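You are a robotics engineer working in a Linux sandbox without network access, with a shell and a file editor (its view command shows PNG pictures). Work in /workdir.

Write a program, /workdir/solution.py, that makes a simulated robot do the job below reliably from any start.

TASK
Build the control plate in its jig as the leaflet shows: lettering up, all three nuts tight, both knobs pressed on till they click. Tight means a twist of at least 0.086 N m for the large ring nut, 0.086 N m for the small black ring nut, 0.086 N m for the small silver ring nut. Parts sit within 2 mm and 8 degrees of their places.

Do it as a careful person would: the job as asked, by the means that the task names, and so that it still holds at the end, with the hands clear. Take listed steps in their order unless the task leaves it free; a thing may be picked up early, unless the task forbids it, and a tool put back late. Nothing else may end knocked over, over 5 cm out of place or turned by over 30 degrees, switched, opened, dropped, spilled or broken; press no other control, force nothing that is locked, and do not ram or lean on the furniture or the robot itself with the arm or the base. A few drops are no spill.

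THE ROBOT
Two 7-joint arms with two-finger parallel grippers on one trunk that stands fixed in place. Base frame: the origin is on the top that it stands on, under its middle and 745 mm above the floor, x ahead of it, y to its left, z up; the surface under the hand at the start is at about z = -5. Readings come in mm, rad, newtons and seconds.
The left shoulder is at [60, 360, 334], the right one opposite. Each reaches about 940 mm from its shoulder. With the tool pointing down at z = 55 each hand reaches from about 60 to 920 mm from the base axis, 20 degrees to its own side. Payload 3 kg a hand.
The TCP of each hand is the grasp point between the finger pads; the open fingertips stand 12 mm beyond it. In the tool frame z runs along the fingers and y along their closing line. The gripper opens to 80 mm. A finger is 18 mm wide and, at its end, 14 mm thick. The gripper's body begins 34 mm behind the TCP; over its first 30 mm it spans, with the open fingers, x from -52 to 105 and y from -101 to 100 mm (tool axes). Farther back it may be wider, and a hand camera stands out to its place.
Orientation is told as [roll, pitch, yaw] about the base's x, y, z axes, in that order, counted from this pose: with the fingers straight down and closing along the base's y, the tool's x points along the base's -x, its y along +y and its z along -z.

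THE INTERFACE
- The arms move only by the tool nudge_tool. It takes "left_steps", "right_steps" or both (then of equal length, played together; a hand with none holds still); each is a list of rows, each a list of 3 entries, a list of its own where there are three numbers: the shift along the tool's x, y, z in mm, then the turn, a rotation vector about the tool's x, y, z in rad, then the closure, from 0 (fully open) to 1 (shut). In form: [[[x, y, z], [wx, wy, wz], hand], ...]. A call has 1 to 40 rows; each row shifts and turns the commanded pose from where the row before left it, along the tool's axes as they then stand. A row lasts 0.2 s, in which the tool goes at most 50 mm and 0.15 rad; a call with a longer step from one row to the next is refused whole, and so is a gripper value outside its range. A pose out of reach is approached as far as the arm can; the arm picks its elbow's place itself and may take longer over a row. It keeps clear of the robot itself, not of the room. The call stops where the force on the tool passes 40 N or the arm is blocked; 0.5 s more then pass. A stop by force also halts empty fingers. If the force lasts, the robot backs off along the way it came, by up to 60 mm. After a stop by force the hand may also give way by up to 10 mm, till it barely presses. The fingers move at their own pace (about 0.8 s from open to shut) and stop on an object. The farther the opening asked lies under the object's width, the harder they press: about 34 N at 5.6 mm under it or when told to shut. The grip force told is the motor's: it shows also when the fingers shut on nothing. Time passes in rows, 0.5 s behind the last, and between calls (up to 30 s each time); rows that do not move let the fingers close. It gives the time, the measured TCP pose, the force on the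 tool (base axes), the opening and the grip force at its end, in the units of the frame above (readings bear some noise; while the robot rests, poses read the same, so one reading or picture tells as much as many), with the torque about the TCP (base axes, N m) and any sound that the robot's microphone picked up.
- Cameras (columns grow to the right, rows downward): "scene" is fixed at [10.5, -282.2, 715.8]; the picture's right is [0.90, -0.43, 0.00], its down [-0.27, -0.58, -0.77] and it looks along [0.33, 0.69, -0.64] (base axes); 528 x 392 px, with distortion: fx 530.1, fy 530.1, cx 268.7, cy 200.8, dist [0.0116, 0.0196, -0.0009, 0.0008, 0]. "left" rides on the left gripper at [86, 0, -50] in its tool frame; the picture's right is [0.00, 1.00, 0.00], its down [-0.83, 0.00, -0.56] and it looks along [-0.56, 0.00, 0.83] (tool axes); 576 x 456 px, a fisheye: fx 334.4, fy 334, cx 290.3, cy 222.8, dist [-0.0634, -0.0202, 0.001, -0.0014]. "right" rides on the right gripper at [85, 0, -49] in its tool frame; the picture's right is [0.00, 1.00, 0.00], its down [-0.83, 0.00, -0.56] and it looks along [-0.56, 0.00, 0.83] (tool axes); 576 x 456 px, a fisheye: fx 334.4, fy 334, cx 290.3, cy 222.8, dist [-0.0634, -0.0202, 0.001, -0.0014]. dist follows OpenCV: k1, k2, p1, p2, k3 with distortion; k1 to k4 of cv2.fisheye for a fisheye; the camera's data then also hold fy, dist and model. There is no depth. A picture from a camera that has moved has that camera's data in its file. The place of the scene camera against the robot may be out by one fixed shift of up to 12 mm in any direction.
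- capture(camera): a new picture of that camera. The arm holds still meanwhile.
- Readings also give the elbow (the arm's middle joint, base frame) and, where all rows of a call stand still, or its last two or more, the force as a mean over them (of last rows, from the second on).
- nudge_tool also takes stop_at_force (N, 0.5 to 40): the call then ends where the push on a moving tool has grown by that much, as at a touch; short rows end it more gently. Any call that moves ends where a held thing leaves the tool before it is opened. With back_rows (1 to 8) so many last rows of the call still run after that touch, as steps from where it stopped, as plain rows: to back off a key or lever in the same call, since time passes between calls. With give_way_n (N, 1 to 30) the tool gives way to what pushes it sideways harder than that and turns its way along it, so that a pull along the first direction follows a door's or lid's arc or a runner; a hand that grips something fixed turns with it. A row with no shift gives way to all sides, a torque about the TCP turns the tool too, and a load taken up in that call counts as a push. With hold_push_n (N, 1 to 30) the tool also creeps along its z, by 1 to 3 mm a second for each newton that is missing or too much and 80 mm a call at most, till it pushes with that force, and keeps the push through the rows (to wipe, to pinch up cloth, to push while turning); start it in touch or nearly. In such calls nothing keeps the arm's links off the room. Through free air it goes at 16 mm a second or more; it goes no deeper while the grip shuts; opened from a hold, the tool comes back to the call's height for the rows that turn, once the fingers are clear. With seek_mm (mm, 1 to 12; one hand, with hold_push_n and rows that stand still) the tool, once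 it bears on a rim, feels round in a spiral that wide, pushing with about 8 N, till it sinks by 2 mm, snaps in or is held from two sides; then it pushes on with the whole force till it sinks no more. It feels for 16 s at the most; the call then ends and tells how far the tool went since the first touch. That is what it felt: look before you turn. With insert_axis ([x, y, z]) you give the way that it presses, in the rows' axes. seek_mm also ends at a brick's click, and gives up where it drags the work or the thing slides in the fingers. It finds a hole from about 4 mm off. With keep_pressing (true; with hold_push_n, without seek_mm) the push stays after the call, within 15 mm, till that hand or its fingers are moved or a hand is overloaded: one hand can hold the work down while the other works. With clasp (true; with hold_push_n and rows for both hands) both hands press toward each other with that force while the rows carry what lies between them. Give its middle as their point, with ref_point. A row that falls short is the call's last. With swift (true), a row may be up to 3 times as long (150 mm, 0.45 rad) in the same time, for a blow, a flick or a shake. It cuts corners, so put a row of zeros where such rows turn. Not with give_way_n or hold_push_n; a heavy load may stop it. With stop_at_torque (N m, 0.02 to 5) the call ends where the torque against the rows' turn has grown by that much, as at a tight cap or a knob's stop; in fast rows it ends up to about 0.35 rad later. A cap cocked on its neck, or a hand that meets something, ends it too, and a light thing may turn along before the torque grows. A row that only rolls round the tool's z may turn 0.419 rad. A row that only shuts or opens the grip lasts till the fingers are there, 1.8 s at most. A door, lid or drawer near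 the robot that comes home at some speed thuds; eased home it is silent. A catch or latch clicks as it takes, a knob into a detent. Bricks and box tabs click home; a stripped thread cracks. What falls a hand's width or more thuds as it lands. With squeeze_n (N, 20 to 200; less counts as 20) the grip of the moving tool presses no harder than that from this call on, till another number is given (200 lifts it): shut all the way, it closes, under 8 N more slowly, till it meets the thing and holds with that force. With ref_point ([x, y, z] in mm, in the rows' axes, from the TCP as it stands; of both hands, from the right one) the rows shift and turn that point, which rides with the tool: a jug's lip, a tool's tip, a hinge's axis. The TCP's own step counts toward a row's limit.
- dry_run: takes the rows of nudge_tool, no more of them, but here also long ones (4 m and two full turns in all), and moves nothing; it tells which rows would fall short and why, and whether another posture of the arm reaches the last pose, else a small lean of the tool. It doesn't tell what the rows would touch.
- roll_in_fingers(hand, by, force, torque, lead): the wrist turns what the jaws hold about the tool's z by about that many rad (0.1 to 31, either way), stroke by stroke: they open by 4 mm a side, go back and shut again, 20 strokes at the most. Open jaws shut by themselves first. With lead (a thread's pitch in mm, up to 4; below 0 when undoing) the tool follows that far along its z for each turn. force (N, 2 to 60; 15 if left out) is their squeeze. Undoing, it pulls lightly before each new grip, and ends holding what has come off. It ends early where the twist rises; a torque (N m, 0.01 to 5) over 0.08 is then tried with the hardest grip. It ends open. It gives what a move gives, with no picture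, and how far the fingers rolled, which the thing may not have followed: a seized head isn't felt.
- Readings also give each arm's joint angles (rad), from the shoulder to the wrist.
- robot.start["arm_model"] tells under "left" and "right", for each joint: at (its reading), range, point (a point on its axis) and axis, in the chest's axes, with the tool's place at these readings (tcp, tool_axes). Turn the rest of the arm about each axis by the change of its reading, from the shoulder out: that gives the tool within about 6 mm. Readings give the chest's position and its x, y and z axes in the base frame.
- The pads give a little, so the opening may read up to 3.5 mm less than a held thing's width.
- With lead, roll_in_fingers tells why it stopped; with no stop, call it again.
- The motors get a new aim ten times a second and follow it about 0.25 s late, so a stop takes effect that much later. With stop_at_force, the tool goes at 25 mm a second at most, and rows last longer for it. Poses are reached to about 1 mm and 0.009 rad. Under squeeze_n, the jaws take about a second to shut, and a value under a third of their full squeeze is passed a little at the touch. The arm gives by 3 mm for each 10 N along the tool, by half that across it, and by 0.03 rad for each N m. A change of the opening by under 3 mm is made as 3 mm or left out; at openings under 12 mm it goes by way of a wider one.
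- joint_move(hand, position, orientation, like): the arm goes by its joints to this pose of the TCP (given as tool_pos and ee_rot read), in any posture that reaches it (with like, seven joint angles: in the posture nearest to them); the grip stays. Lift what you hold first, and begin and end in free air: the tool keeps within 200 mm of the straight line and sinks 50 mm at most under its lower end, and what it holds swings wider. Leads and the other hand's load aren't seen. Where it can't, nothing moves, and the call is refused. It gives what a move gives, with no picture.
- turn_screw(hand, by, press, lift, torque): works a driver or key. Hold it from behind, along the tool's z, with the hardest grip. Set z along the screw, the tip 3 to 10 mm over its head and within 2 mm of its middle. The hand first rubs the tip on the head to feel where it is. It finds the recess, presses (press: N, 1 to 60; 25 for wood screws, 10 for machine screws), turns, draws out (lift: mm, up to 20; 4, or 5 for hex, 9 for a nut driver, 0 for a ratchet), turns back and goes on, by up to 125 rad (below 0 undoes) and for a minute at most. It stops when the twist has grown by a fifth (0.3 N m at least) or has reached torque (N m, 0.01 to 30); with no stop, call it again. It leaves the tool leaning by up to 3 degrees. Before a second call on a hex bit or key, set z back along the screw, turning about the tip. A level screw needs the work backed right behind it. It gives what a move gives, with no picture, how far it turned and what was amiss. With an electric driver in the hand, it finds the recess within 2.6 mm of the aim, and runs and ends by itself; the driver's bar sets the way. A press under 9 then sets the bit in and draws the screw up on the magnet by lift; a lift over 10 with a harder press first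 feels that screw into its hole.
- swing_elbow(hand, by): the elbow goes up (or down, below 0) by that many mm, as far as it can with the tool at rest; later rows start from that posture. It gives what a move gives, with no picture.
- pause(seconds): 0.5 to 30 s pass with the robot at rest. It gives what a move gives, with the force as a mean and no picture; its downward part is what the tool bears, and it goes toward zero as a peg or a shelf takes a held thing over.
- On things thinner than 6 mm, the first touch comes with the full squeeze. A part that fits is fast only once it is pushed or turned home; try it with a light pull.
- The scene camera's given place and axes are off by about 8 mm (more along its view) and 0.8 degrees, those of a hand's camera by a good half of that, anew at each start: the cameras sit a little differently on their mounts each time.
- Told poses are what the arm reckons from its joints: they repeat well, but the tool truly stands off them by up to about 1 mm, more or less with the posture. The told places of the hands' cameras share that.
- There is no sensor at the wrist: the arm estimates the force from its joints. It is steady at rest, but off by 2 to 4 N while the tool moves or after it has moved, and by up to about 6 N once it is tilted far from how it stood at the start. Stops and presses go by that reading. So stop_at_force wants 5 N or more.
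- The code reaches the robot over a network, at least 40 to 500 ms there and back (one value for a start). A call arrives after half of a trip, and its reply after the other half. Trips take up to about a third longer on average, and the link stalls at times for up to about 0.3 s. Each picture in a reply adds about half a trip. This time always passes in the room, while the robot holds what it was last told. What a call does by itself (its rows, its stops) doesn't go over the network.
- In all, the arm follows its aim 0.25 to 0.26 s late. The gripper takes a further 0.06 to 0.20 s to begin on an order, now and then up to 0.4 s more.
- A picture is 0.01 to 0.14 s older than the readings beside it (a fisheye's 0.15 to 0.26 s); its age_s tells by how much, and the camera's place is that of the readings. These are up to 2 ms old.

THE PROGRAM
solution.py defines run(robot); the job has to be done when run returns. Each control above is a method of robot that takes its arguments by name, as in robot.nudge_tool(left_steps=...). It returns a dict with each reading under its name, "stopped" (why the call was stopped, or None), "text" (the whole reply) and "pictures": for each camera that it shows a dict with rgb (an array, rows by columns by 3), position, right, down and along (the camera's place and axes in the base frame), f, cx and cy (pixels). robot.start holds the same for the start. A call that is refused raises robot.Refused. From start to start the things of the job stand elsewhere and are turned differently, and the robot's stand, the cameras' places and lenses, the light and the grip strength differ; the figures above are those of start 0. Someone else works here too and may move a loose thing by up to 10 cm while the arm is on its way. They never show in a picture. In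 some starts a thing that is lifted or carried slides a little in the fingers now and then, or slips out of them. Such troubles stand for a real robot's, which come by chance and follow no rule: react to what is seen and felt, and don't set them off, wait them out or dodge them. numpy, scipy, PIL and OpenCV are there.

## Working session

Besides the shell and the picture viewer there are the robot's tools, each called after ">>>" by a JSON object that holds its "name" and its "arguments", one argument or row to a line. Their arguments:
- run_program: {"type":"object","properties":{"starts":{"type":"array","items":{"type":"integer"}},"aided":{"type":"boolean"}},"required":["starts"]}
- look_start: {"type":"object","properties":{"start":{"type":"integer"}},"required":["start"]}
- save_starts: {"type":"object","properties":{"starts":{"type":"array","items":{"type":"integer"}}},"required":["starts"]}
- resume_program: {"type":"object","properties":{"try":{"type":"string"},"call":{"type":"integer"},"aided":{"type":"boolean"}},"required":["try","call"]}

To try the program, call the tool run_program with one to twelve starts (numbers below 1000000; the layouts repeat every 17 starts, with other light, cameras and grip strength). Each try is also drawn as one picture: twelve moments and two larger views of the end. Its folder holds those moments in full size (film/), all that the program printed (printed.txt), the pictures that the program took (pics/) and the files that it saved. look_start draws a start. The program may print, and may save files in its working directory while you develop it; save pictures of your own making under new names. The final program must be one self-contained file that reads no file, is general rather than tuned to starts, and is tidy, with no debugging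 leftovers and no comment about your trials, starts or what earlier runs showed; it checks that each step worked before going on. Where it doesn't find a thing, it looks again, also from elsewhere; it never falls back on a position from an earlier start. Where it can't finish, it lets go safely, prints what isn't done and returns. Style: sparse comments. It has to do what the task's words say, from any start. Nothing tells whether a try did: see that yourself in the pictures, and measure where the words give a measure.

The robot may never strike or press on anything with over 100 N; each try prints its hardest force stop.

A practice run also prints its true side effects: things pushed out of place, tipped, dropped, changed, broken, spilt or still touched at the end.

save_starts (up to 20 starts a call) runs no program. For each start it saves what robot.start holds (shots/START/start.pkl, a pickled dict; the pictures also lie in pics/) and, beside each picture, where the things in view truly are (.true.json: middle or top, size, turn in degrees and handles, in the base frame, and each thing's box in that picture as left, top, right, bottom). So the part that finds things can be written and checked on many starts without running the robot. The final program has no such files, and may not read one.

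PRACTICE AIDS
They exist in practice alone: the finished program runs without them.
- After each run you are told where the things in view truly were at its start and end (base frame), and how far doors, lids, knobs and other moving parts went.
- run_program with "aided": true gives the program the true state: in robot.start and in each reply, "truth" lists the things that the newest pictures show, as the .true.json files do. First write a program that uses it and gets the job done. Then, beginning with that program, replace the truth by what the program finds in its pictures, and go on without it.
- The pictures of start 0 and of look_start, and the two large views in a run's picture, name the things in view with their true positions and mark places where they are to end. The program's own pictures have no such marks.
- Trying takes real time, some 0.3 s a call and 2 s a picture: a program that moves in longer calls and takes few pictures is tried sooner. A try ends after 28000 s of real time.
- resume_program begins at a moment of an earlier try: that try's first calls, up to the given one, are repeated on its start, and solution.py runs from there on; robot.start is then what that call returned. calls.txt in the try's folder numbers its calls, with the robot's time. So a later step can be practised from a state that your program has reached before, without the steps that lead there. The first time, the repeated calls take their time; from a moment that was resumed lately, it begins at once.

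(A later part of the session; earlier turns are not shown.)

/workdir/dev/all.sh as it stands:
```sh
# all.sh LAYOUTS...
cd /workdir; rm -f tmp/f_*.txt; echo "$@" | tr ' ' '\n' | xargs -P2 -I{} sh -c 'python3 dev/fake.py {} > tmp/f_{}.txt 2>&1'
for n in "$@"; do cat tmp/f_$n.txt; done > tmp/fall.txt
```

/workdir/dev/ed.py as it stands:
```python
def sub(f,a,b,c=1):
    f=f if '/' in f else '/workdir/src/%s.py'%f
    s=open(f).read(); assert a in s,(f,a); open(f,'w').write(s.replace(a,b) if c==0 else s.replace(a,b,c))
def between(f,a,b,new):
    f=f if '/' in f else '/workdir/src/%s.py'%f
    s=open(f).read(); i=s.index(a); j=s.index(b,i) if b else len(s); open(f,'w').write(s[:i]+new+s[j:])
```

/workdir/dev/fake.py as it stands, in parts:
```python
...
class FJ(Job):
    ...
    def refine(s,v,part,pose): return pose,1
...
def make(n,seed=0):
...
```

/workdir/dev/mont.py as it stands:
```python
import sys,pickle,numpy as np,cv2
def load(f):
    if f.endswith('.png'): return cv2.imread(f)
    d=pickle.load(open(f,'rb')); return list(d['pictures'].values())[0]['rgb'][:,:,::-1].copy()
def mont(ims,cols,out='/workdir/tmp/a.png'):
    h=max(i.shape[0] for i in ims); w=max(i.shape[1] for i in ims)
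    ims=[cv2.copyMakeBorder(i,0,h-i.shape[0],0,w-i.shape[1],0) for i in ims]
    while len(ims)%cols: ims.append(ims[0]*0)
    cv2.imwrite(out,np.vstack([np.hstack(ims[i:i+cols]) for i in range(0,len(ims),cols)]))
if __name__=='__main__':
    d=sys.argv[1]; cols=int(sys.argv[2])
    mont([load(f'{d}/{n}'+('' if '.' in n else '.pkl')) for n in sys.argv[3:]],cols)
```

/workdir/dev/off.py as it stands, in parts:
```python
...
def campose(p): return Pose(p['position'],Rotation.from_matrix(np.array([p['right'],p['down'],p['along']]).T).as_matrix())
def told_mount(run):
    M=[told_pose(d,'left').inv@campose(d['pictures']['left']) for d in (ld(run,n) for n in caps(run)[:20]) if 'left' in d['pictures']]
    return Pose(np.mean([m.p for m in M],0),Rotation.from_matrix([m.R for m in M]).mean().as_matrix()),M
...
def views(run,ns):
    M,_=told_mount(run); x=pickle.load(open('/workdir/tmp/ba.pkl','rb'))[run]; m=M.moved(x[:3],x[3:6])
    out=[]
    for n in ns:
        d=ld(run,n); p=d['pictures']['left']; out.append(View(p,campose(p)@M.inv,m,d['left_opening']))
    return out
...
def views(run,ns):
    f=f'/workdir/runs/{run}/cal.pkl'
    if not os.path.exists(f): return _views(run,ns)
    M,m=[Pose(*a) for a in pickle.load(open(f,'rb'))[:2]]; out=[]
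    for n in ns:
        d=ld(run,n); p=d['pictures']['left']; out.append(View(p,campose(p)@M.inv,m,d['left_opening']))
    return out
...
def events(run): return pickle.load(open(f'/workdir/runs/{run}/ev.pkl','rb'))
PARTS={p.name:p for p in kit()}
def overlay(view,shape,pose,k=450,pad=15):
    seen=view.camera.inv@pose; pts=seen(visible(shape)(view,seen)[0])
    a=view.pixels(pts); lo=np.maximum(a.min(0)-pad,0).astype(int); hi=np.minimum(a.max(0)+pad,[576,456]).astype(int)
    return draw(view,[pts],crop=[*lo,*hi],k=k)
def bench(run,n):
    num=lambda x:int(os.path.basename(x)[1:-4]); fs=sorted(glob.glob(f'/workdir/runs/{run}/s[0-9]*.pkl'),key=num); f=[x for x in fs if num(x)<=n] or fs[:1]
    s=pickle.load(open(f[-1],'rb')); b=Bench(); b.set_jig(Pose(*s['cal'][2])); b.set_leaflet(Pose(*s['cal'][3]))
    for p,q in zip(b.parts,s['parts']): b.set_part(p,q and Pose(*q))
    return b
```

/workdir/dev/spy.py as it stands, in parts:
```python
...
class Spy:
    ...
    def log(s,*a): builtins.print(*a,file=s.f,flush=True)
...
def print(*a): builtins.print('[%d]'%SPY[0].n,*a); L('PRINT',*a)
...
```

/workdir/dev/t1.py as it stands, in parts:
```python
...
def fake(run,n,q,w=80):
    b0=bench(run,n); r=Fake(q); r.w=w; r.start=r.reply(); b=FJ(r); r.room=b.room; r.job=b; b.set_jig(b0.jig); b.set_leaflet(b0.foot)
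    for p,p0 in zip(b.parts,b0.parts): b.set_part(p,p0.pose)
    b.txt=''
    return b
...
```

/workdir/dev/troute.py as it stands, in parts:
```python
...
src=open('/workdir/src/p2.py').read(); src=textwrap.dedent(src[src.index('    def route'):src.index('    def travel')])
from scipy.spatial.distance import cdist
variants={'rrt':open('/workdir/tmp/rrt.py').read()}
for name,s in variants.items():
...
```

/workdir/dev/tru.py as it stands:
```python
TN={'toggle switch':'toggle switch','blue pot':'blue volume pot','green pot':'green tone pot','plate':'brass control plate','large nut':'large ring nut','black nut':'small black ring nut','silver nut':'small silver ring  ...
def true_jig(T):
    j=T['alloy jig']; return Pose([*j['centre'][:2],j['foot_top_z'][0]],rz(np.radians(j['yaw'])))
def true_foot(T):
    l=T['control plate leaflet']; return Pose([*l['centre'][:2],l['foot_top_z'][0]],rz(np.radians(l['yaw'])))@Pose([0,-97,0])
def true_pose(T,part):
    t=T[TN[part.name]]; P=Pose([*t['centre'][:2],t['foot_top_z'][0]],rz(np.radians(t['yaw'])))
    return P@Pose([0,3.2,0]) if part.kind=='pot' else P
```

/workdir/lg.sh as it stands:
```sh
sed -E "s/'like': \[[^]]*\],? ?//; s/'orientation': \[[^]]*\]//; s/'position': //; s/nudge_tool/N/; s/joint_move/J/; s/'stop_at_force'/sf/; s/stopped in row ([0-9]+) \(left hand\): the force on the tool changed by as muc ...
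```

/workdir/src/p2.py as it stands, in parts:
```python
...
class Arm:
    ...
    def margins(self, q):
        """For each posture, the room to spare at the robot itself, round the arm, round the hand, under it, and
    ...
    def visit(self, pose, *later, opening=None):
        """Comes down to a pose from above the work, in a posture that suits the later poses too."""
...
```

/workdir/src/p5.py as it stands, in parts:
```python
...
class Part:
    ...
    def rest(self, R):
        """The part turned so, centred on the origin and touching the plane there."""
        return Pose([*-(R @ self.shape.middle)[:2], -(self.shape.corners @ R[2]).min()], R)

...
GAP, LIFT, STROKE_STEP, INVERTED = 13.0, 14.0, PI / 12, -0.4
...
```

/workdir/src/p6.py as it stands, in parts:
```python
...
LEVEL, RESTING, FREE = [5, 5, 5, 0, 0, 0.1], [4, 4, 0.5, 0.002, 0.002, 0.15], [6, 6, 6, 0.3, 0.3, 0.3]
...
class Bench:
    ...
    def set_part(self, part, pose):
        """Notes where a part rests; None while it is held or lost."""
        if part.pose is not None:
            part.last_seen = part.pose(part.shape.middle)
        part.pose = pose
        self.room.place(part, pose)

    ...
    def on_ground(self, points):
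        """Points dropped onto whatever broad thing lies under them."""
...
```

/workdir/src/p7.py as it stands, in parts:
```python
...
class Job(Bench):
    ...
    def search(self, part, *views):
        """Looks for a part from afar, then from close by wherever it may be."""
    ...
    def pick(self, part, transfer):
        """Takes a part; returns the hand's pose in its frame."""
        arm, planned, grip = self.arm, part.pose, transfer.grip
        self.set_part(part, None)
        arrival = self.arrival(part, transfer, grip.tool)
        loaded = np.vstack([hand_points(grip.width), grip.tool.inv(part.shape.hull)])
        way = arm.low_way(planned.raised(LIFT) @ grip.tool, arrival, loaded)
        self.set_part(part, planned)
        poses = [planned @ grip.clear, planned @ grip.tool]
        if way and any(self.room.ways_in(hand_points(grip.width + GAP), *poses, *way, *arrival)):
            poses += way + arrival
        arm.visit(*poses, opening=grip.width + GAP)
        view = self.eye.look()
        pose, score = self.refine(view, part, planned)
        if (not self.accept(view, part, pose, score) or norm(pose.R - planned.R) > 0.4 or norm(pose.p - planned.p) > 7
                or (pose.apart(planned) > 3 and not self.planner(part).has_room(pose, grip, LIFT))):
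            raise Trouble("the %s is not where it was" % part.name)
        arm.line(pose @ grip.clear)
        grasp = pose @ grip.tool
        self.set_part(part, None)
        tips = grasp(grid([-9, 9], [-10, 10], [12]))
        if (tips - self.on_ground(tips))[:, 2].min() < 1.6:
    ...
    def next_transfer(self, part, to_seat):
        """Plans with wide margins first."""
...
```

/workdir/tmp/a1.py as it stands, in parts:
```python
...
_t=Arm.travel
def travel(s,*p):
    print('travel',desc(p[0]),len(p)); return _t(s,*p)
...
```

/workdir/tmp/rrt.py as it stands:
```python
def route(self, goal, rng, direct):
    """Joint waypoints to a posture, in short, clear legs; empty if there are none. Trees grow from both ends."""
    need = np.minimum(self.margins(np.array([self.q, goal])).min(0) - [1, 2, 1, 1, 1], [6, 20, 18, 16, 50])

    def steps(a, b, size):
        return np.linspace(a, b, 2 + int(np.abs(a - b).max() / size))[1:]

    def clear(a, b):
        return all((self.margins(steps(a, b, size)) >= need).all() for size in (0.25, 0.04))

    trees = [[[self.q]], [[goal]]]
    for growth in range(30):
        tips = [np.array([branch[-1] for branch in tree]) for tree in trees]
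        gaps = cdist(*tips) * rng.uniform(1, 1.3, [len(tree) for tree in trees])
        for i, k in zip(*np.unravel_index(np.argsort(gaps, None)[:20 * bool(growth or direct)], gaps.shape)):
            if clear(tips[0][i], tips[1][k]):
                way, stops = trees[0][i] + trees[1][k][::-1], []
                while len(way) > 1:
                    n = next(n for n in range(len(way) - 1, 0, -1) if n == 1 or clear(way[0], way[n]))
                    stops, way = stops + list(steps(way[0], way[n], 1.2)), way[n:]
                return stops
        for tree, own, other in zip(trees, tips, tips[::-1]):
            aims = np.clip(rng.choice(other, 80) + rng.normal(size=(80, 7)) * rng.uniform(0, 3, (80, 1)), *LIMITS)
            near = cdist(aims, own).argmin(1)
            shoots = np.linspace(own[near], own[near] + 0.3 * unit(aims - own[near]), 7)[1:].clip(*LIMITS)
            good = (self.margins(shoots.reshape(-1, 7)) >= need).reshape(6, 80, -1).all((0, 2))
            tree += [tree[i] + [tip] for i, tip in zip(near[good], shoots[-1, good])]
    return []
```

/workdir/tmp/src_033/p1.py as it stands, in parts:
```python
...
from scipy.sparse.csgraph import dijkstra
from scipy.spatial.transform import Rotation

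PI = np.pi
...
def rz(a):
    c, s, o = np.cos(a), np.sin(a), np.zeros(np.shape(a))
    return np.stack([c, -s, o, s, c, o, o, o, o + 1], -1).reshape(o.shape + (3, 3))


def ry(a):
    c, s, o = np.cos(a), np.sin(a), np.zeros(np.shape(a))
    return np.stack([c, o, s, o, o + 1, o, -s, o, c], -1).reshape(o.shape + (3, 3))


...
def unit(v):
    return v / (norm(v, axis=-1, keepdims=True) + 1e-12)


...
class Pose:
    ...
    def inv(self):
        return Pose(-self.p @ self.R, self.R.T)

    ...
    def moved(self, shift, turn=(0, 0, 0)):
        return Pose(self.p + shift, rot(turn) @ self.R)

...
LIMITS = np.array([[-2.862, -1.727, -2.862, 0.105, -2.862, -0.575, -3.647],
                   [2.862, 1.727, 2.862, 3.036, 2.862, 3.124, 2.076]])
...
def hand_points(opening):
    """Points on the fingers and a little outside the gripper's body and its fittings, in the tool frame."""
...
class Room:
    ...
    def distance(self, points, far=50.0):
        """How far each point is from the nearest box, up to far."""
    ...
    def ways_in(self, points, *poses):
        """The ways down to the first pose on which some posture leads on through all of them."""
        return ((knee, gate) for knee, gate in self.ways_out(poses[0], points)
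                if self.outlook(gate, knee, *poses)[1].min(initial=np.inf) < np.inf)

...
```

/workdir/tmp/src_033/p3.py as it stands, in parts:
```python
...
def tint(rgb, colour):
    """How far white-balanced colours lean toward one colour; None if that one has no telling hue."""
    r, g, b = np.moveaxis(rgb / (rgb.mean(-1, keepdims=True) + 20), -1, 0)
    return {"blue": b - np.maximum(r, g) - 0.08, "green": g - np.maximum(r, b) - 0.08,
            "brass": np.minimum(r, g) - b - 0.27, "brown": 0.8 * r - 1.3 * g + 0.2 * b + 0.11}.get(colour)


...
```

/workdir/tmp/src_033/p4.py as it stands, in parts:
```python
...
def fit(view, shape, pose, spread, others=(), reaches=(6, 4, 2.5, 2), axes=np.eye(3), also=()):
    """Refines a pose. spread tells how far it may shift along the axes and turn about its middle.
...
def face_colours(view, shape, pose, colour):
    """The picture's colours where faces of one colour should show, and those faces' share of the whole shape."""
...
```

```bash
cd /workdir && cat > tmp/e.py <<'E'
exec(open('dev/ed.py').read())
between('p2','    def route(','    def travel(','''    def route(self, goal, rng, direct):
        """Joint waypoints to a posture in short, clear legs, from two trees that grow toward each other."""
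        need = np.minimum(self.margins(np.array([self.q, goal])).min(0) - [1, 2, 1, 1, 1], [6, 20, 18, 16, 50])

        def steps(a, b, size):
            return np.linspace(a, b, 2 + int(np.abs(a - b).max() / size))[1:]

        def clear(a, b):
            return all((self.margins(steps(a, b, size)) >= need).all() for size in (0.25, 0.04))

        def shortened(a, *way):
            n = next(n for n in reversed(range(len(way))) if not n or (direct and clear(a, way[n])))
            return [*steps(a, way[n], 1.2), *(shortened(*way[n:]) if way[n + 1:] else [])]

        trees = [[[self.q]], [[goal]]]
        for growth in range(25):
            tips = [np.array([branch[-1] for branch in tree]) for tree in trees]
            gaps = cdist(*tips) * rng.uniform(1, 1.3, [len(tree) for tree in trees])
            for i, k in zip(*np.unravel_index(np.argsort(gaps, None)[:20 * (direct or growth > 1)], gaps.shape)):
                if clear(tips[0][i], tips[1][k]):
                    return shortened(*trees[0][i], *trees[1][k][::-1])
            for tree, own, other in zip(trees, tips, tips[::-1]):
                aims = np.clip(rng.choice(other, 80) + rng.normal(size=(80, 7)) * rng.uniform(0, 3, (80, 1)), *LIMITS)
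                near = cdist(aims, own).argmin(1)
                shoots = np.linspace(own[near], own[near] + 0.3 * unit(aims - own[near]), 7)[1:].clip(*LIMITS)
                good = (self.margins(shoots.reshape(-1, 7)) >= need).reshape(6, 80, -1).all((0, 2))
                tree += [tree[i] + [tip] for i, tip in zip(near[good], shoots[-1, good])]
        return []

''')
sub('p1','from scipy.spatial.transform','from scipy.spatial.distance import cdist\nfrom scipy.spatial.transform')
sub('p7','''        poses = [planned @ grip.clear, planned @ grip.tool]
        if way and any(self.room.ways_in(hand_points(grip.width + GAP), *poses, *way, *arrival)):
            poses += way + arrival
        arm.visit(*poses, opening=grip.width + GAP)
''','''        poses = [planned @ grip.clear, planned @ grip.tool]
        try:
            arm.visit(*poses, *(way and way + arrival), opening=grip.width + GAP)
        except OutOfReach:
            arm.visit(*poses, opening=grip.width + GAP)
''')
E
python3 tmp/e.py; sh dev/all.sh 5 7.2; cut -c1-380 tmp/fall.txt
```

```text
== layout 5
toggle switch  14s N27 J18 6.4 L2.3 [-5.  2.  8.]  | c1/1/1 w13 (163 617 37 y97 l-10)>(223 620 37 y127 l-10) STAGE | c11/1/7 w11 (223 620 48 y97 l-0)>(236 433 58 y67 l0)
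blue pot       15s N22 J15 6.5 L0.8 [-5.  2. 54.]  | c5/1/1 w18 (320 273 37 y-27 l-10)>(243 381 47 y-173 l-10)
green pot      48s N55 J26 9.8 L1.2 [ 6. 21. 28.]  | c1/0/1 w8 (378 562 10 y3 l0)>(231 575 24 y-20 l0) STAGE | c5/1/1 w8 (232 574 23 y160 l-15)>(274 328 66 y-53 l75) STAGE | c6/2/3 w18 (271 332 56 y37 l-0)>(248 329 47 y-173 l0)
plate          10s N22 J8 2.3 L0.0 [ 2. -4. 45.]  | c15/0/8 w36 (275 525 24 y97 l-20)>(249 321 52 y97 l-20)
large nut      18s N85 J14 3.8 L1.2 [-4.  0. 54.]  | c14/2/5 w18 (217 236 29 y172 l0)>(237 435 59 y-128 l0)3333333333333333333333333333333
black nut      18s N78 J19 9.1 L4.0 [-3.  2. 54.]  | c16/1/5 w14 (220 187 29 y-83 l0)>(244 383 59 y-143 l0)3333333333333333333333333333333
silver nut     19s N79 J9 2.8 L0.3 [-0.  1. 54.]  | c12/1/4 w14 (227 133 29 y-158 l0)>(248 329 59 y-158 l0)3333333333333333333333333333333
black knob     22s N30 J9 1.8 L0.0 [-4. 18. 19.]  | c4/1/2 w20 (303 218 31 y-158 l-10)>(243 381 68 y-158 l-10)
cream knob     19s N26 J6 2.7 L0.3 [ 2. 19. 31.]  | c3/0/2 w20 (310 161 31 y172 l-10)>(249 329 68 y172 l-10)
== layout 7.2
toggle switch   9s N14 J7 4.1 L1.5 [10.  1. 23.]  | c8/2/4 w11 (190 629 42 y78 l0)>(250 439 52 y78 l0)
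Trying again: a straight move is out of reach.
blue pot       58s N60 J42 15.4 L6.0 [-5. -1. 21.]  | c7/1/0 w8 (124 511 29 y31 l50)>(215 583 43 y-42 l50) STAGE | c6/1/2 w8 (213 585 41 y-57 l-0)>(253 387 51 y-147 l0) | c6/1/1 w8 (212 586 42 y-57 l-10)>(254 388 52 y-147 l-10)
green pot      29s N37 J14 6.3 L0.6 [28. 13. 40.]  | c7/1/0 w8 (141 236 29 y-62 l50)>(265 184 43 y-72 l50) STAGE | c4/1/2 w18 (263 187 31 y-27 l0)>(256 335 41 y-177 l0)
plate           9s N19 J5 2.9 L1.2 [ 4. -1. 15.]  | c13/3/7 w36 (290 642 17 y93 l0)>(250 441 45 y93 l0)
large nut      16s N87 J9 2.4 L0.3 [ 0. -1. 54.]  | c9/2/2 w18 (215 245 23 y168 l0)>(250 439 53 y-117 l0)3333333333333333333333333333333
black nut      16s N80 J10 2.3 L0.2 [ 3.  3. 54.]  | c11/1/3 w14 (218 193 23 y-177 l0)>(253 387 53 y-147 l0)3333333333333333333333333333333
silver nut     18s N77 J7 2.0 L0.1 [ 3.  5. 54.]  | c9/1/2 w14 (221 141 23 y-162 l0)>(256 335 53 y-162 l0)3333333333333333333333333333333
black knob     15s N27 J3 1.1 L0.0 [ 4. 24. 22.]  | c4/1/1 w20 (303 219 25 y168 l-10)>(254 387 62 y168 l-10)
cream knob     16s N26 J4 1.3 L0.2 [31. 31. 24.]  | c3/0/1 w20 (306 163 25 y168 l-10)>(257 335 62 y168 l-10)
```

```bash
cd /workdir && cat > dev/slips.py <<'E'
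import re,glob,sys
for f in sorted(glob.glob('/workdir/runs/%s*/log.txt'%sys.argv[1])):
    L=open(f,errors='ignore').read().split('\n'); part=None; picks=0; out=[]
    for i,l in enumerate(L):
        m=re.search(r'## PLAN (\w+( (pot|nut|knob|switch))?)',l)
        if m: part=m.group(1); picks+=1
        if 'PRINT Trying' in l and re.search('slip|does not sit',l):
            prev=[x for x in L[max(0,i-60):i]]
            k=max([j for j,x in enumerate(prev) if '## PLAN' in x],default=0); prev=prev[k:]
            lt=[x for x in prev if 'left the tool' in x]
            nxt=next((x for x in L[i:] if 'TRUE' in x and part in x),'')
            out.append('   %s %s | %s | %s'%(part,'OUT '+re.search(r' p (\[[^]]*\])',lt[0]).group(1) if lt else 'slid',l.split('again:')[1][:30],nxt[nxt.find('TRUE'):][:60]))
    if out: print(f.split('/')[-2],picks); print('\n'.join(out))
E
python3 dev/slips.py 02[0-9]; python3 dev/slips.py 03
```

```text
026_start17 1
   toggle switch slid |  the toggle switch does not si | 
027_start30 3
   blue pot slid |  the blue pot has slipped. | TRUE [270.0, 415.0, 19.0] y-96.0 t90 [7.0, 31.0]
030_start22 5
   green pot OUT [281.7, 570.9, 47.4] |  a part slipped in the fingers | TRUE [268.0, 571.0, 28.0] y32.0 t90 [19.0, 37.0]
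032_start35 11
   toggle switch slid |  a part slipped in the fingers | TRUE [207.0, 582.0, 39.0] y-83.0 t0 [13.0, 66.0]
   blue pot slid |  a part slipped in the fingers | TRUE [213.0, 516.0, 35.0] y-27.0 t0 [13.0, 58.0]
032_start39 12
   plate OUT [299.1, 425.8, 77.2] |  a part slipped in the fingers | TRUE [292.0, 494.0, 18.0] y-84.0 t3 [13.0, 23.0]
034_start19 13
   toggle switch slid |  a part slipped in the fingers | TRUE [280.0, 406.0, 40.0] y-89.0 t0 [13.0, 66.0]
   blue pot slid |  a part slipped in the fingers | TRUE [366.0, 245.0, 36.0] y-74.0 t0 [13.0, 58.0]
034_start20 11
   black knob OUT [319.8, 153.9, 74.3] |  a part slipped in the fingers | TRUE [277.0, 79.0, 19.0] y-97.0 t0 [10.0, 28.0]
034_start29 5
   large nut OUT [255.6, 284.6, 67.5] |  a part slipped in the fingers | TRUE [261.0, 274.0, 14.0] y-59.0 t44 [6.0, 22.0]
```

```bash
cd /workdir && nproc && cat > dev/mc.py <<'E'
exec(open('/workdir/dev/fake.py').read().split("if __name__")[0])
def case(seed):
    rng=np.random.default_rng(seed); lay=int(rng.integers(17)); b=make(lay); k=seed%9; p=b.parts[k]
    for o in b.parts[:k]: b.set_part(o,b.jig@o.seat)
    a=p.pose.p.copy(); b.set_part(p,None)
    while True:
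        t=rng.uniform(0,1); place=b.on_ground(a+t*(b.jig(p.seat.p)-a)+rng.normal(size=3)*(35 if p.round else 15))
        tilt=rng.choice({'nut':[0],'knob':[0,PI/2,PI/2,PI],'plate':[0]}.get(p.kind,[0,PI/2,PI/2,PI/2]))
        R=rz(rng.uniform(0,2*PI))@ry(tilt)@rz(rng.integers(4)*PI/2) if p.kind!='plate' else b.jig.R@rz(rng.normal()*.3)
        P=p.rest(R).moved(place)
        if b.room.distance(P(p.shape.hull)).min()>-0.3 and b.jig.inv(place)[0]>-300: break
    b.set_part(p,P); return lay,b,p
if __name__=='__main__':
  for seed in (range(*map(int,sys.argv[1].split(':'))) if ':' in sys.argv[1] else map(int,sys.argv[1:])):
    lay,b,p=case(seed); t0=time.time(); J=b.jig.inv@p.pose
    txt='%d lay%d %s %s tilt%.0f:'%(seed,lay,p.name,J(p.shape.middle).round(),np.degrees(J.tilt))
    for i in range(5):
        try: t=b.next_transfer(p,True)
        except Trouble: txt+=' FAIL'; break
        txt+=' d%d w%.0f %s'%(b.room.daring,t.grip.width,'OK' if t.final else 'stage')
        if t.final: break
        b.set_part(p,b.jig@t.goal)
    else: txt+=' LOOP'
    print(txt,'%.0fs'%(time.time()-t0),flush=True)
E
(timeout 570 python3 dev/mc.py 0:90 > tmp/o1.txt & timeout 570 python3 dev/mc.py 90:180 > tmp/o2.txt; wait); cat tmp/o1.txt tmp/o2.txt | wc -l;  cat tmp/o1.txt tmp/o2.txt | grep -v OK
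```

```text
2
51
98 lay5 cream knob [56. 28. 28.] tilt180: d0 w20 stage d0 w20 stage d0 w20 stage d0 w20 stage d0 w20 stage LOOP 121s
104 lay11 black nut [ 61. -22.  22.] tilt0: FAIL 3s
106 lay9 black knob [198.  32.  10.] tilt90: FAIL 1s
107 lay1 cream knob [81. 23. 29.] tilt90: FAIL 1s
108 lay0 toggle switch [-111.    2.    7.] tilt90: FAIL 1s
117 lay2 toggle switch [-237.  -63.    7.] tilt90: FAIL 2s
```

```bash
cd /workdir && cat tmp/o1.txt tmp/o2.txt
```

```text
0 lay14 toggle switch [-195.  -27.    8.] tilt90: d0 w13 stage d0 w16 OK 26s
1 lay8 blue pot [15. -3. 32.] tilt90: d0 w18 stage d0 w6 stage d0 w18 OK 38s
2 lay14 green pot [166.  89.  22.] tilt0: d0 w18 OK 6s
3 lay13 plate [-76.  31.  20.] tilt0: d0 w36 OK 4s
4 lay12 large nut [42. -3. 40.] tilt0: d0 w18 OK 6s
5 lay11 black nut [ 22. -18.  40.] tilt0: d0 w14 OK 4s
6 lay7 silver nut [ 178. -119.  -11.] tilt0: d0 w14 stage d0 w14 OK 15s
7 lay16 black knob [70. 19. 29.] tilt90: d7 w20 OK 92s
8 lay12 cream knob [112.  58.  10.] tilt90: d7 w20 OK 84s
9 lay7 toggle switch [-201.  -60.    7.] tilt90: d0 w16 stage d0 w11 OK 16s
10 lay13 blue pot [ 34. -62.  13.] tilt90: d0 w18 stage d0 w8 stage d0 w18 OK 29s
11 lay2 green pot [-19.  78.  22.] tilt0: d0 w18 OK 6s
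12 lay10 plate [-56.  28.  20.] tilt0: d0 w36 OK 3s
13 lay15 large nut [-27.  27.  22.] tilt0: d0 w18 OK 5s
14 lay2 black nut [226. -82.   3.] tilt0: d0 w14 OK 6s
15 lay15 silver nut [120. -58.   3.] tilt0: d0 w14 OK 7s
16 lay9 black knob [60. 59. 10.] tilt90: d7 w20 OK 86s
90 lay11 toggle switch [-121.  -18.    7.] tilt90: d0 w11 stage d0 w13 OK 15s
91 lay12 blue pot [ 14. -11.  28.] tilt90: d0 w18 stage d0 w18 OK 8s
92 lay7 green pot [ 154. -134.   -1.] tilt90: d0 w18 stage d0 w18 stage d0 w8 OK 28s
93 lay16 plate [-47.  34.  20.] tilt0: d0 w36 OK 3s
94 lay0 large nut [-16. -33.  22.] tilt0: d0 w18 OK 9s
95 lay7 black nut [16. 70.  3.] tilt0: d0 w14 OK 9s
96 lay14 silver nut [166. -41.   3.] tilt0: d0 w14 OK 7s
97 lay2 black knob [131.   8.  10.] tilt90: d7 w20 OK 95s
98 lay5 cream knob [56. 28. 28.] tilt180: d0 w20 stage d0 w20 stage d0 w20 stage d0 w20 stage d0 w20 stage LOOP 121s
99 lay16 toggle switch [-146.  -22.    8.] tilt90: d0 w13 stage d0 w13 OK 22s
100 lay13 blue pot [ 12. -14.  32.] tilt90: d0 w18 OK 0s
101 lay5 green pot [-97.  88.   9.] tilt90: d0 w18 stage d0 w18 OK 18s
102 lay7 plate [-65.  34.  20.] tilt0: d0 w36 OK 8s
103 lay9 large nut [139. -11.   3.] tilt0: d0 w18 OK 7s
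104 lay11 black nut [ 61. -22.  22.] tilt0: FAIL 3s
105 lay4 silver nut [54. 69.  3.] tilt0: d0 w14 OK 9s
106 lay9 black knob [198.  32.  10.] tilt90: FAIL 1s
107 lay1 cream knob [81. 23. 29.] tilt90: FAIL 1s
108 lay0 toggle switch [-111.    2.    7.] tilt90: FAIL 1s
109 lay9 blue pot [ -1. -15.  28.] tilt90: d0 w18 stage d0 w18 OK 18s
110 lay10 green pot [ 9. 27. 41.] tilt0: d0 w18 OK 6s
111 lay8 plate [-79.  17.  20.] tilt0: d0 w36 OK 8s
112 lay3 large nut [-29. -28.  22.] tilt0: d0 w18 OK 4s
113 lay4 black nut [118.  -5.   3.] tilt0: d0 w14 OK 7s
114 lay2 silver nut [186. -70.   3.] tilt0: d0 w14 OK 9s
115 lay10 black knob [ 35. -10.  46.] tilt90: d0 w20 stage d0 w20 stage d0 w20 OK 66s
116 lay4 cream knob [131.  40.   9.] tilt0: d0 w20 OK 6s
117 lay2 toggle switch [-237.  -63.    7.] tilt90: FAIL 2s
118 lay6 blue pot [31.  9. 28.] tilt90: d0 w24 stage d0 w18 OK 15s
119 lay7 green pot [ 93. -61.  22.] tilt0: d0 w18 stage d0 w18 OK 21s
120 lay5 plate [-71.  23.  20.] tilt0: d0 w36 OK 3s
121 lay4 large nut [120. -22.   3.] tilt0: d0 w18 OK 8s
122 lay14 black nut [122. -36.   3.] tilt0: d0 w14 OK 7s
123 lay0 silver nut [224.   2.   3.] tilt0: d0 w14 OK 8s
```

```bash
cd /workdir && sh lg.sh 034_start19 | grep -aE "##" | sed -n '1,/BUILT toggle/p' | sed -E 's/\[np.float64.*\)\]//' | cut -c1-200; echo; sh lg.sh 034_start20 | grep -aE "##" | sed -n '1,/BUILT blue/p' | sed -E 's/\[np.float64.*\)\]//' | cut -c1-200
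```

```text
   ## cal [0.96 0.94 0.91 0.95 0.95] [  1.8   3.4 -10.5] [ 0.009  0.008 -0.013]
   ## seen blue pot c20 0.68 [366.8 246.7  13.6] yaw -89.0 tilt 0.0 TRUE [363.0,247.0,36.0] y-89.0 t0 [13.0,58.0]
   ## seen green pot c24 0.65 [416.2 309.    0.1] yaw -71.0 tilt 0.1 TRUE [412.0,309.0,22.0] y-72.0 t0 [-1.0,44.0]
   ## PLAN toggle switch cost 14.7 w 13.0 dare 7 [ 1. -0. 28.] (246 452 41 y90 l-10) (294 259 51 y90 l-10) True [-52.   0.  10.] tilt 0
   ## seen toggle switch c33 0.75 [245.9 453.6  13.5] yaw -90.0 tilt 0.0 TRUE [246.0,453.0,40.0] y-91.0 t0 [13.0,66.0]
   ## PRINT Trying again: a part slipped in the fingers.
   ## resolve [69,74] 0.62 [280.6 406.2  12. ] tilt 0
   ## seen toggle switch c69 0.64 [280.5 406.1  12.5] yaw -87.1 tilt 0.1 TRUE [280.0,406.0,40.0] y-89.0 t0 [13.0,66.0]
   ## PLAN toggle switch cost 4.2 w 16.5 dare 0 [-0.  3. 27.] (284 406 40 y-177 l-30) (297 260 50 y180 l-30) True [-52.   0.  10.] tilt 0
   ## seen toggle switch c85 0.55 [278.2 404.9  13. ] yaw -28.4 tilt 0.1 TRUE [280.0,406.0,40.0] y-89.0 t0 [13.0,66.0]
   ## PRINT Trying again: the toggle switch is not where it was.
   ## PLAN toggle switch cost 4.7 w 13.0 dare 0 [ 3.  0. 27.] (281 404 40 y-28 l30) (294 257 50 y-90 l30) True [-52.   0.  10.] tilt 0
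   ## seen toggle switch c97 0.58 [281.1 406.   13.2] yaw 92.3 tilt 0.1 TRUE [280.0,406.0,40.0] y-89.0 t0 [13.0,66.0]
   ## PRINT Trying again: the toggle switch is not where it was.
   ## PLAN toggle switch cost 7.4 w 13.0 dare 0 [-1.  0. 28.] (281 405 41 y92 l-10) (294 261 51 y-90 l-10) True [-52.   0.  10.] tilt 0
   ## seen toggle switch c107 0.75 [280.  405.5  13.5] yaw 91.7 tilt 0.1 TRUE [280.0,406.0,40.0] y-89.0 t0 [13.0,66.0]
   ## in hand toggle switch [0.1,-0.1,0.1,-0.0,-0.0,0.1]  TRUE [294.0,260.0,65.0] y90.0 t0 [39.0,92.0]
   ## jig [0.1,0.8,0.2,-0.0,0.0,-0.1] 0.89
   ## put toggle switch [-0.5,0.2,0.4,0.0,0.2,0.1]
   ## jig [0.3,0.9,-0.0,-0.0,0.0,-0.2] 0.88
   ## over_seat toggle switch score 0.57 proud 0.7
   ## NOTSEEN toggle switch c148 0.57 [295.1 259.7  23.8] yaw -91.6 tilt 0.9 TRUE [295.0,260.0,50.0] y89.0 t0 [23.0,76.0]
   ## PRINT Trying again: the toggle switch did not stay where it was put.
   ## resolve [160,163] 0.45 [290.3 210.6  37.6] tilt 150
   ## NOTSEEN toggle switch c160 0.4 [290.3 210.6  37.6] yaw -179.3 tilt 149.8 TRUE [295.0,260.0,50.0] y90.0 t0 [23.0,76.0]
   ## jig [-0.5,-0.3,0.4,-0.0,0.0,-0.1] 0.89
   ## over_seat toggle switch score 0.54 proud 1.2
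   ## seen toggle switch c165 0.54 [294.2 260.5  24.7] yaw -91.2 tilt 0.3 TRUE [295.0,260.0,50.0] y90.0 t0 [23.0,76.0]
   ## BUILT toggle switch TRUE [295.0,260.0,50.0] y90.0 t0 [23.0,76.0]

   ## cal [0.97 0.99 0.97 0.98 0.97] [0.3 0.  0.4] [ 0.003 -0.003  0.001]
   ## seen blue pot c21 0.72 [411.5 341.9  -5.4] yaw 160.0 tilt 0.1 TRUE [414.0,345.0,18.0] y162.0 t0 [-4.0,40.0]
   ## seen green pot c28 0.78 [207.9 298.    9.7] yaw 145.4 tilt 0.1 TRUE [209.0,301.0,32.0] y146.0 t0 [10.0,54.0]
   ## PLAN toggle switch cost 3.7 w 13.0 dare 0 [ 1. -0. 28.] (261 528 37 y87 l-10) (300 332 47 y87 l-10) True [-52.   0.  10.] tilt 0
   ## seen toggle switch c41 0.74 [260.4 530.1   9.8] yaw -92.3 tilt 0.0 TRUE [260.0,529.0,36.0] y-93.0 t0 [10.0,62.0]
   ## in hand toggle switch [-0.3,0.1,0.0,-0.0,-0.0,-0.4]  TRUE [300.0,333.0,62.0] y-93.0 t0 [36.0,89.0]
   ## jig [-0.8,-0.2,0.2,0.0,0.0,-0.0] 0.83
   ## put toggle switch [-0.2,0.5,-0.1,-0.0,-0.0,-0.3]
   ## jig [-0.9,0.0,-0.1,0.0,0.0,-0.2] 0.84
   ## over_seat toggle switch score 0.48 proud 0.7
   ## seen toggle switch c72 0.48 [300.3 334.4  20.1] yaw -92.6 tilt 0.3 TRUE [300.0,334.0,46.0] y-93.0 t0 [20.0,72.0]
   ## BUILT toggle switch TRUE [300.0,334.0,46.0] y-93.0 t0 [20.0,72.0]
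   ## PLAN blue pot cost 4.2 w 7.8 dare 0 [ 0.  0. 38.] (411 342 33 y40 l0) (297 282 57 y147 l-0) True [ 0.  0. 10.] tilt 0
   ## seen blue pot c80 0.75 [414.6 343.1  -4.3] yaw 162.4 tilt 0.1 TRUE [414.0,345.0,18.0] y162.0 t0 [-4.0,40.0]
   ## PRINT Trying again: the blue pot is not where it was.
   ## PLAN blue pot cost 4.2 w 7.8 dare 0 [ 0.  0. 38.] (415 343 34 y12 l-0) (297 282 57 y117 l-0) True [ 0.  0. 10.] tilt 0
   ## seen blue pot c86 0.72 [414.  342.   -3.9] yaw 162.0 tilt 0.2 TRUE [414.0,345.0,18.0] y162.0 t0 [-4.0,40.0]
   ## in hand blue pot [-0.6,0.1,0.2,-0.0,-0.1,0.1]  TRUE [294.0,281.0,58.0] y-93.0 t0 [36.0,80.0]
   ## jig [-0.8,-0.4,-0.1,0.0,0.0,-0.3] 0.91
   ## in hand blue pot [-0.1,-0.0,0.1,-0.0,-0.0,0.2]  TRUE [293.0,283.0,57.0] y-94.0 t0 [35.0,80.0]
   ## jig [-1.1,-0.2,0.2,0.0,0.0,-0.3] 0.89
   ## put blue pot [1.2,-0.4,0.5,-0.2,0.0,0.1]
   ## jig [-1.1,-0.2,0.2,0.0,0.0,-0.3] 0.89
   ## over_seat blue pot score 0.78 proud 0.5
   ## seen blue pot c132 0.78 [297.  282.6  20.1] yaw -93.4 tilt 0.4 TRUE [293.0,282.0,42.0] y-94.0 t0 [20.0,64.0]
   ## BUILT blue pot TRUE [293.0,282.0,42.0] y-94.0 t0 [20.0,64.0]
```

```bash
cd /workdir && cat > tmp/a1.py <<'E'
exec(open('/workdir/dev/off.py').read())
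run='034_start19'; b=bench(run,80); p=b.parts[0]; P0=p.pose
g=pickle.load(open(sorted(glob.glob('runs/%s/s*.pkl'%run))[0],'rb'))['gain']
_b=best_fit
def best_fit(v,s,fits):
    print([(round(np.degrees(P.yaw)),round(sc,2),P.p.round().tolist()) for P,sc in fits]); return _b(v,s,fits)
ims=[]
for v in views(run,[85,97]):
    v.rgb*=g; P,s=b.refine(v,p,P0); ims+=[overlay(v,p.shape,P,400,25),overlay(v,p.shape,fit(v,p.shape,P0,RESTING)[0],400,25)]
for e in events(run):
    if e[1] in (148,165):
        v=views(run,[e[1]])[0]; v.rgb*=g; P=Pose(*e[3]); rgb=face_colours(v,p.shape,P,'cream')[0]; print(len(rgb),np.median(rgb,0),np.percentile(v.rgb,65)); ims.append(overlay(v,p.shape,P,400,25))
mont(ims,3)
E
python3 tmp/a1.py
```

```text
[(-88, np.float64(0.65), [281.0, 405.0, 14.0]), (-82, np.float64(0.63), [280.0, 405.0, 13.0]), (-74, np.float64(0.51), [276.0, 405.0, 13.0]), (-28, np.float64(0.55), [278.0, 405.0, 13.0]), (1, np.float64(0.44), [278.0, 407.0, 13.0]), (29, np.float64(0.52), [279.0, 405.0, 13.0]), (78, np.float64(0.52), [275.0, 405.0, 13.0])]
[(-88, np.float64(0.57), [281.0, 406.0, 13.0]), (-88, np.float64(0.57), [281.0, 406.0, 13.0]), (-75, np.float64(0.42), [280.0, 405.0, 12.0]), (-33, np.float64(0.42), [281.0, 406.0, 12.0]), (14, np.float64(0.36), [282.0, 411.0, 12.0]), (41, np.float64(0.35), [279.0, 405.0, 12.0]), (81, np.float64(0.37), [280.0, 406.0, 12.0])]
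75 [46.403 40.848 29.149] 98.47038
69 [110.623  99.315  76.485] 108.124344
```

View /workdir/tmp/a.png

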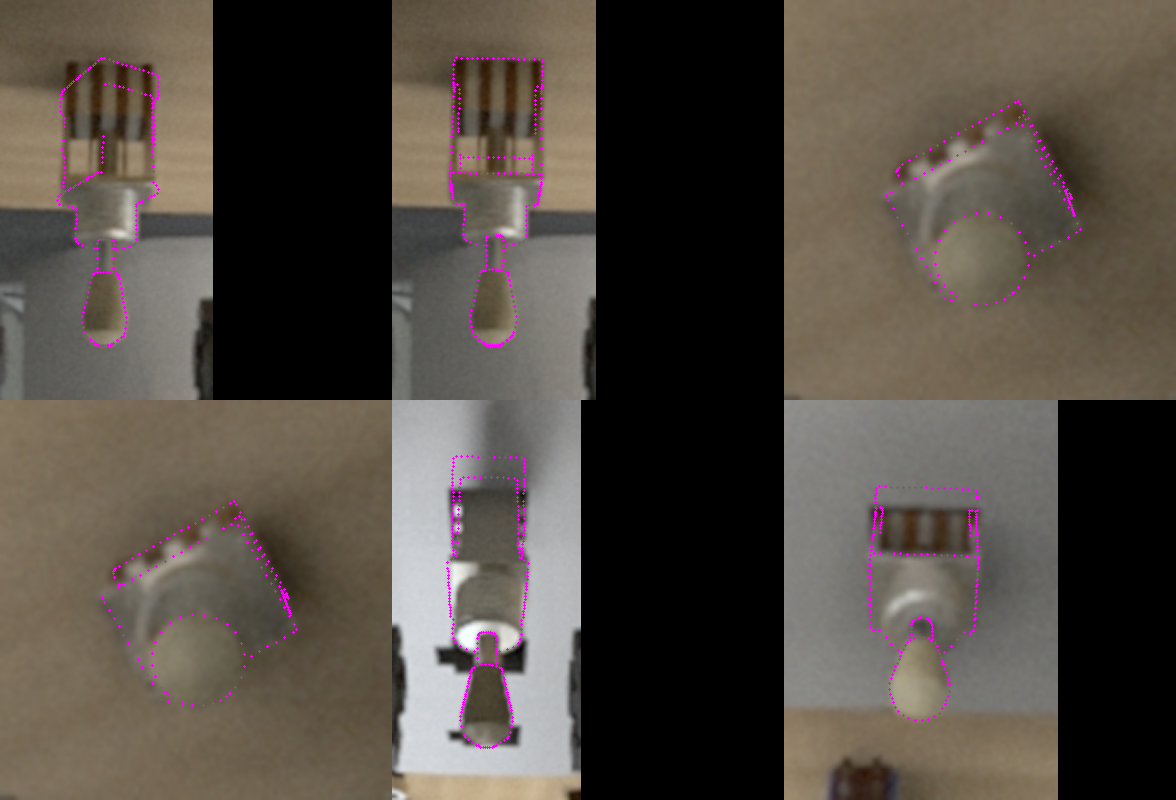

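```bash
cd /workdir && cat > dev/tcol.py <<'E'
exec(open('/workdir/dev/off.py').read())
import collections
S=collections.defaultdict(list); SC=collections.defaultdict(list)
for d in sorted(glob.glob('runs/027*')+glob.glob('runs/028*')+glob.glob('runs/03*')):
    run=d.split('/')[1]
    try: g=pickle.load(open(sorted(glob.glob('runs/%s/s[0-9]*.pkl'%run))[0],'rb'))['gain']; E=events(run)
    except Exception: continue
    for e in E:
        if e[0]!='seen' or e[4]<0.4: continue
        p=PARTS[e[2]]; v=views(run,[e[1]])[0]; v.rgb*=g; rgb=face_colours(v,p.shape,Pose(*e[3]),p.colour)[0]
        SC[p.name].append((round(float(e[4]),2),run[1:3]+run[9:],e[1]))
        if len(rgb)<10: continue
        rgb=np.median(rgb,0); S[p.name].append((round(float(tint(rgb,p.colour) if p.kind=='pot' else rgb[1]/np.percentile(v.rgb,65)),2),run[1:3]+'_'+run[9:],e[1]))
for k,v in S.items():
    v.sort(); print(k,len(v),v[:5] if 'black' not in k else v[-6:],'median',v[len(v)//2][0])
for k,v in SC.items():
    v.sort(); print(k,[x[0] for x in v[:12]],'median',v[len(v)//2][0])
E
python3 dev/tcol.py; grep -a -h NOTSEEN runs/03[24]*/log.txt | cut -c1-200
```

```text
   ## NOTSEEN plate c209 0.0 [273.1 365.   44.9] yaw -86.4 tilt 4.2 TRUE [273.0, 364.0, 49.0] y-87.0 t8 [37.0, 61.0]
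   ## NOTSEEN plate c221 0.0 [273.  365.2  46.9] yaw -87.0 tilt 4.6 TRUE [273.0, 364.0, 49.0] y-87.0 t8 [37.0, 61.0]
   ## NOTSEEN toggle switch c148 0.57 [295.1 259.7  23.8] yaw -91.6 tilt 0.9 TRUE [295.0, 260.0, 50.0] y89.0 t0 [23.0, 76.0]
   ## NOTSEEN toggle switch c160 0.4 [290.3 210.6  37.6] yaw -179.3 tilt 149.8 TRUE [295.0, 260.0, 50.0] y90.0 t0 [23.0, 76.0]
   ## NOTSEEN black knob c1015 0.28 [338.2 155.   78.3] yaw 76.0 tilt 124.7 TRUE [277.0, 79.0, 19.0] y-97.0 t0 [10.0, 28.0]
   ## NOTSEEN black knob c1028 0.48 [296.  197.5  23.4] yaw 81.6 tilt 138.9 TRUE [277.0, 79.0, 19.0] y-97.0 t0 [10.0, 28.0]
   ## NOTSEEN green pot c25 0.56 [413.7 409.9  -5. ] yaw 118.6 tilt 0.0 TRUE [416.0, 411.0, 17.0] y119.0 t0 [-5.0, 40.0]
   ## NOTSEEN large nut c224 0.34 [265.8 330.1  10.8] yaw -31.9 tilt 102.4 TRUE [261.0, 274.0, 14.0] y-59.0 t44 [6.0, 22.0]Traceback (most recent call last):
  File "/workdir/dev/tcol.py", line 10, in <module>
    p=PARTS[e[2]]; v=views(run,[e[1]])[0]; v.rgb*=g; rgb=face_colours(v,p.shape,Pose(*e[3]),p.colour)[0]
                     ~~~~~^^^^^^^^^^^^
  File "<string>", line 45, in views
  File "<string>", line 25, in views
KeyError: '031_start24'
```

```bash
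cd /workdir && sed -i "s/    for e in E:/    if not os.path.exists(d+'\/cal.pkl'): continue\n    for e in E:/" dev/tcol.py && sed -i 's/^def told_mount/@lru_cache(None)\ndef told_mount/' dev/off.py && python3 dev/tcol.py
```

```text
blue pot 119 [(0.13, '30_14', 21), (0.15, '32_35', 146), (0.17, '27_26', 88), (0.17, '32_35', 138), (0.2, '30_18', 97)] median 0.32
green pot 102 [(0.05, '34_20', 185), (0.09, '32_42', 145), (0.09, '34_29', 118), (0.13, '27_17', 144), (0.17, '34_39', 380)] median 0.34
toggle switch 72 [(0.41, '34_19', 148), (0.56, '32_35', 99), (0.61, '30_22', 85), (0.67, '34_39', 168), (0.76, '27_24', 143)] median 0.99
plate 70 [(0.49, '30_14', 177), (0.52, '27_18', 171), (0.52, '30_14', 203), (0.52, '30_18', 170), (0.53, '30_25', 361)] median 0.71
large nut 181 [(0.65, '30_14', 303), (0.67, '34_19', 368), (0.68, '27_18', 209), (0.68, '32_32', 244), (0.68, '34_19', 361)] median 1.33
black nut 177 [(0.18, '34_28', 522), (0.49, '30_14', 678), (0.49, '30_14', 712), (0.6, '30_14', 678), (0.66, '30_14', 692), (0.67, '30_14', 692)] median 0.09
silver nut 109 [(0.62, '27_26', 429), (0.62, '34_19', 972), (0.63, '32_31', 717), (0.63, '34_39', 1478), (0.64, '27_21', 413)] median 0.81
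black knob 60 [(0.22, '32_41', 1022), (0.23, '27_17', 549), (0.23, '32_41', 1029), (0.24, '27_17', 534), (0.26, '27_17', 585), (0.77, '34_20', 1028)] median 0.19
cream knob 47 [(0.6, '34_27', 972), (0.63, '34_20', 1113), (0.64, '34_27', 941), (0.66, '34_20', 1147), (0.71, '32_35', 1067)] median 0.87
blue pot [0.52, 0.65, 0.65, 0.65, 0.66, 0.67, 0.67, 0.67, 0.68, 0.68, 0.69, 0.7] median 0.75
green pot [0.56, 0.64, 0.65, 0.66, 0.67, 0.67, 0.68, 0.68, 0.68, 0.68, 0.68, 0.69] median 0.75
toggle switch [0.47, 0.48, 0.48, 0.49, 0.49, 0.51, 0.52, 0.54, 0.55, 0.57, 0.57, 0.58] median 0.68
plate [0.66, 0.69, 0.7, 0.73, 0.75, 0.76, 0.77, 0.77, 0.78, 0.79, 0.79, 0.8] median 0.87
large nut [0.52, 0.54, 0.57, 0.59, 0.6, 0.61, 0.61, 0.62, 0.62, 0.63, 0.64, 0.64] median 0.78
black nut [0.5, 0.51, 0.53, 0.55, 0.57, 0.58, 0.59, 0.6, 0.61, 0.61, 0.62, 0.63] median 0.78
silver nut [0.55, 0.56, 0.58, 0.58, 0.59, 0.59, 0.59, 0.6, 0.6, 0.6, 0.61, 0.61] median 0.73
black knob [0.48, 0.73, 0.75, 0.76, 0.8, 0.8, 0.8, 0.8, 0.8, 0.81, 0.81, 0.81] median 0.87
cream knob [0.48, 0.48, 0.51, 0.53, 0.54, 0.56, 0.59, 0.59, 0.6, 0.61, 0.62, 0.64] median 0.75
```

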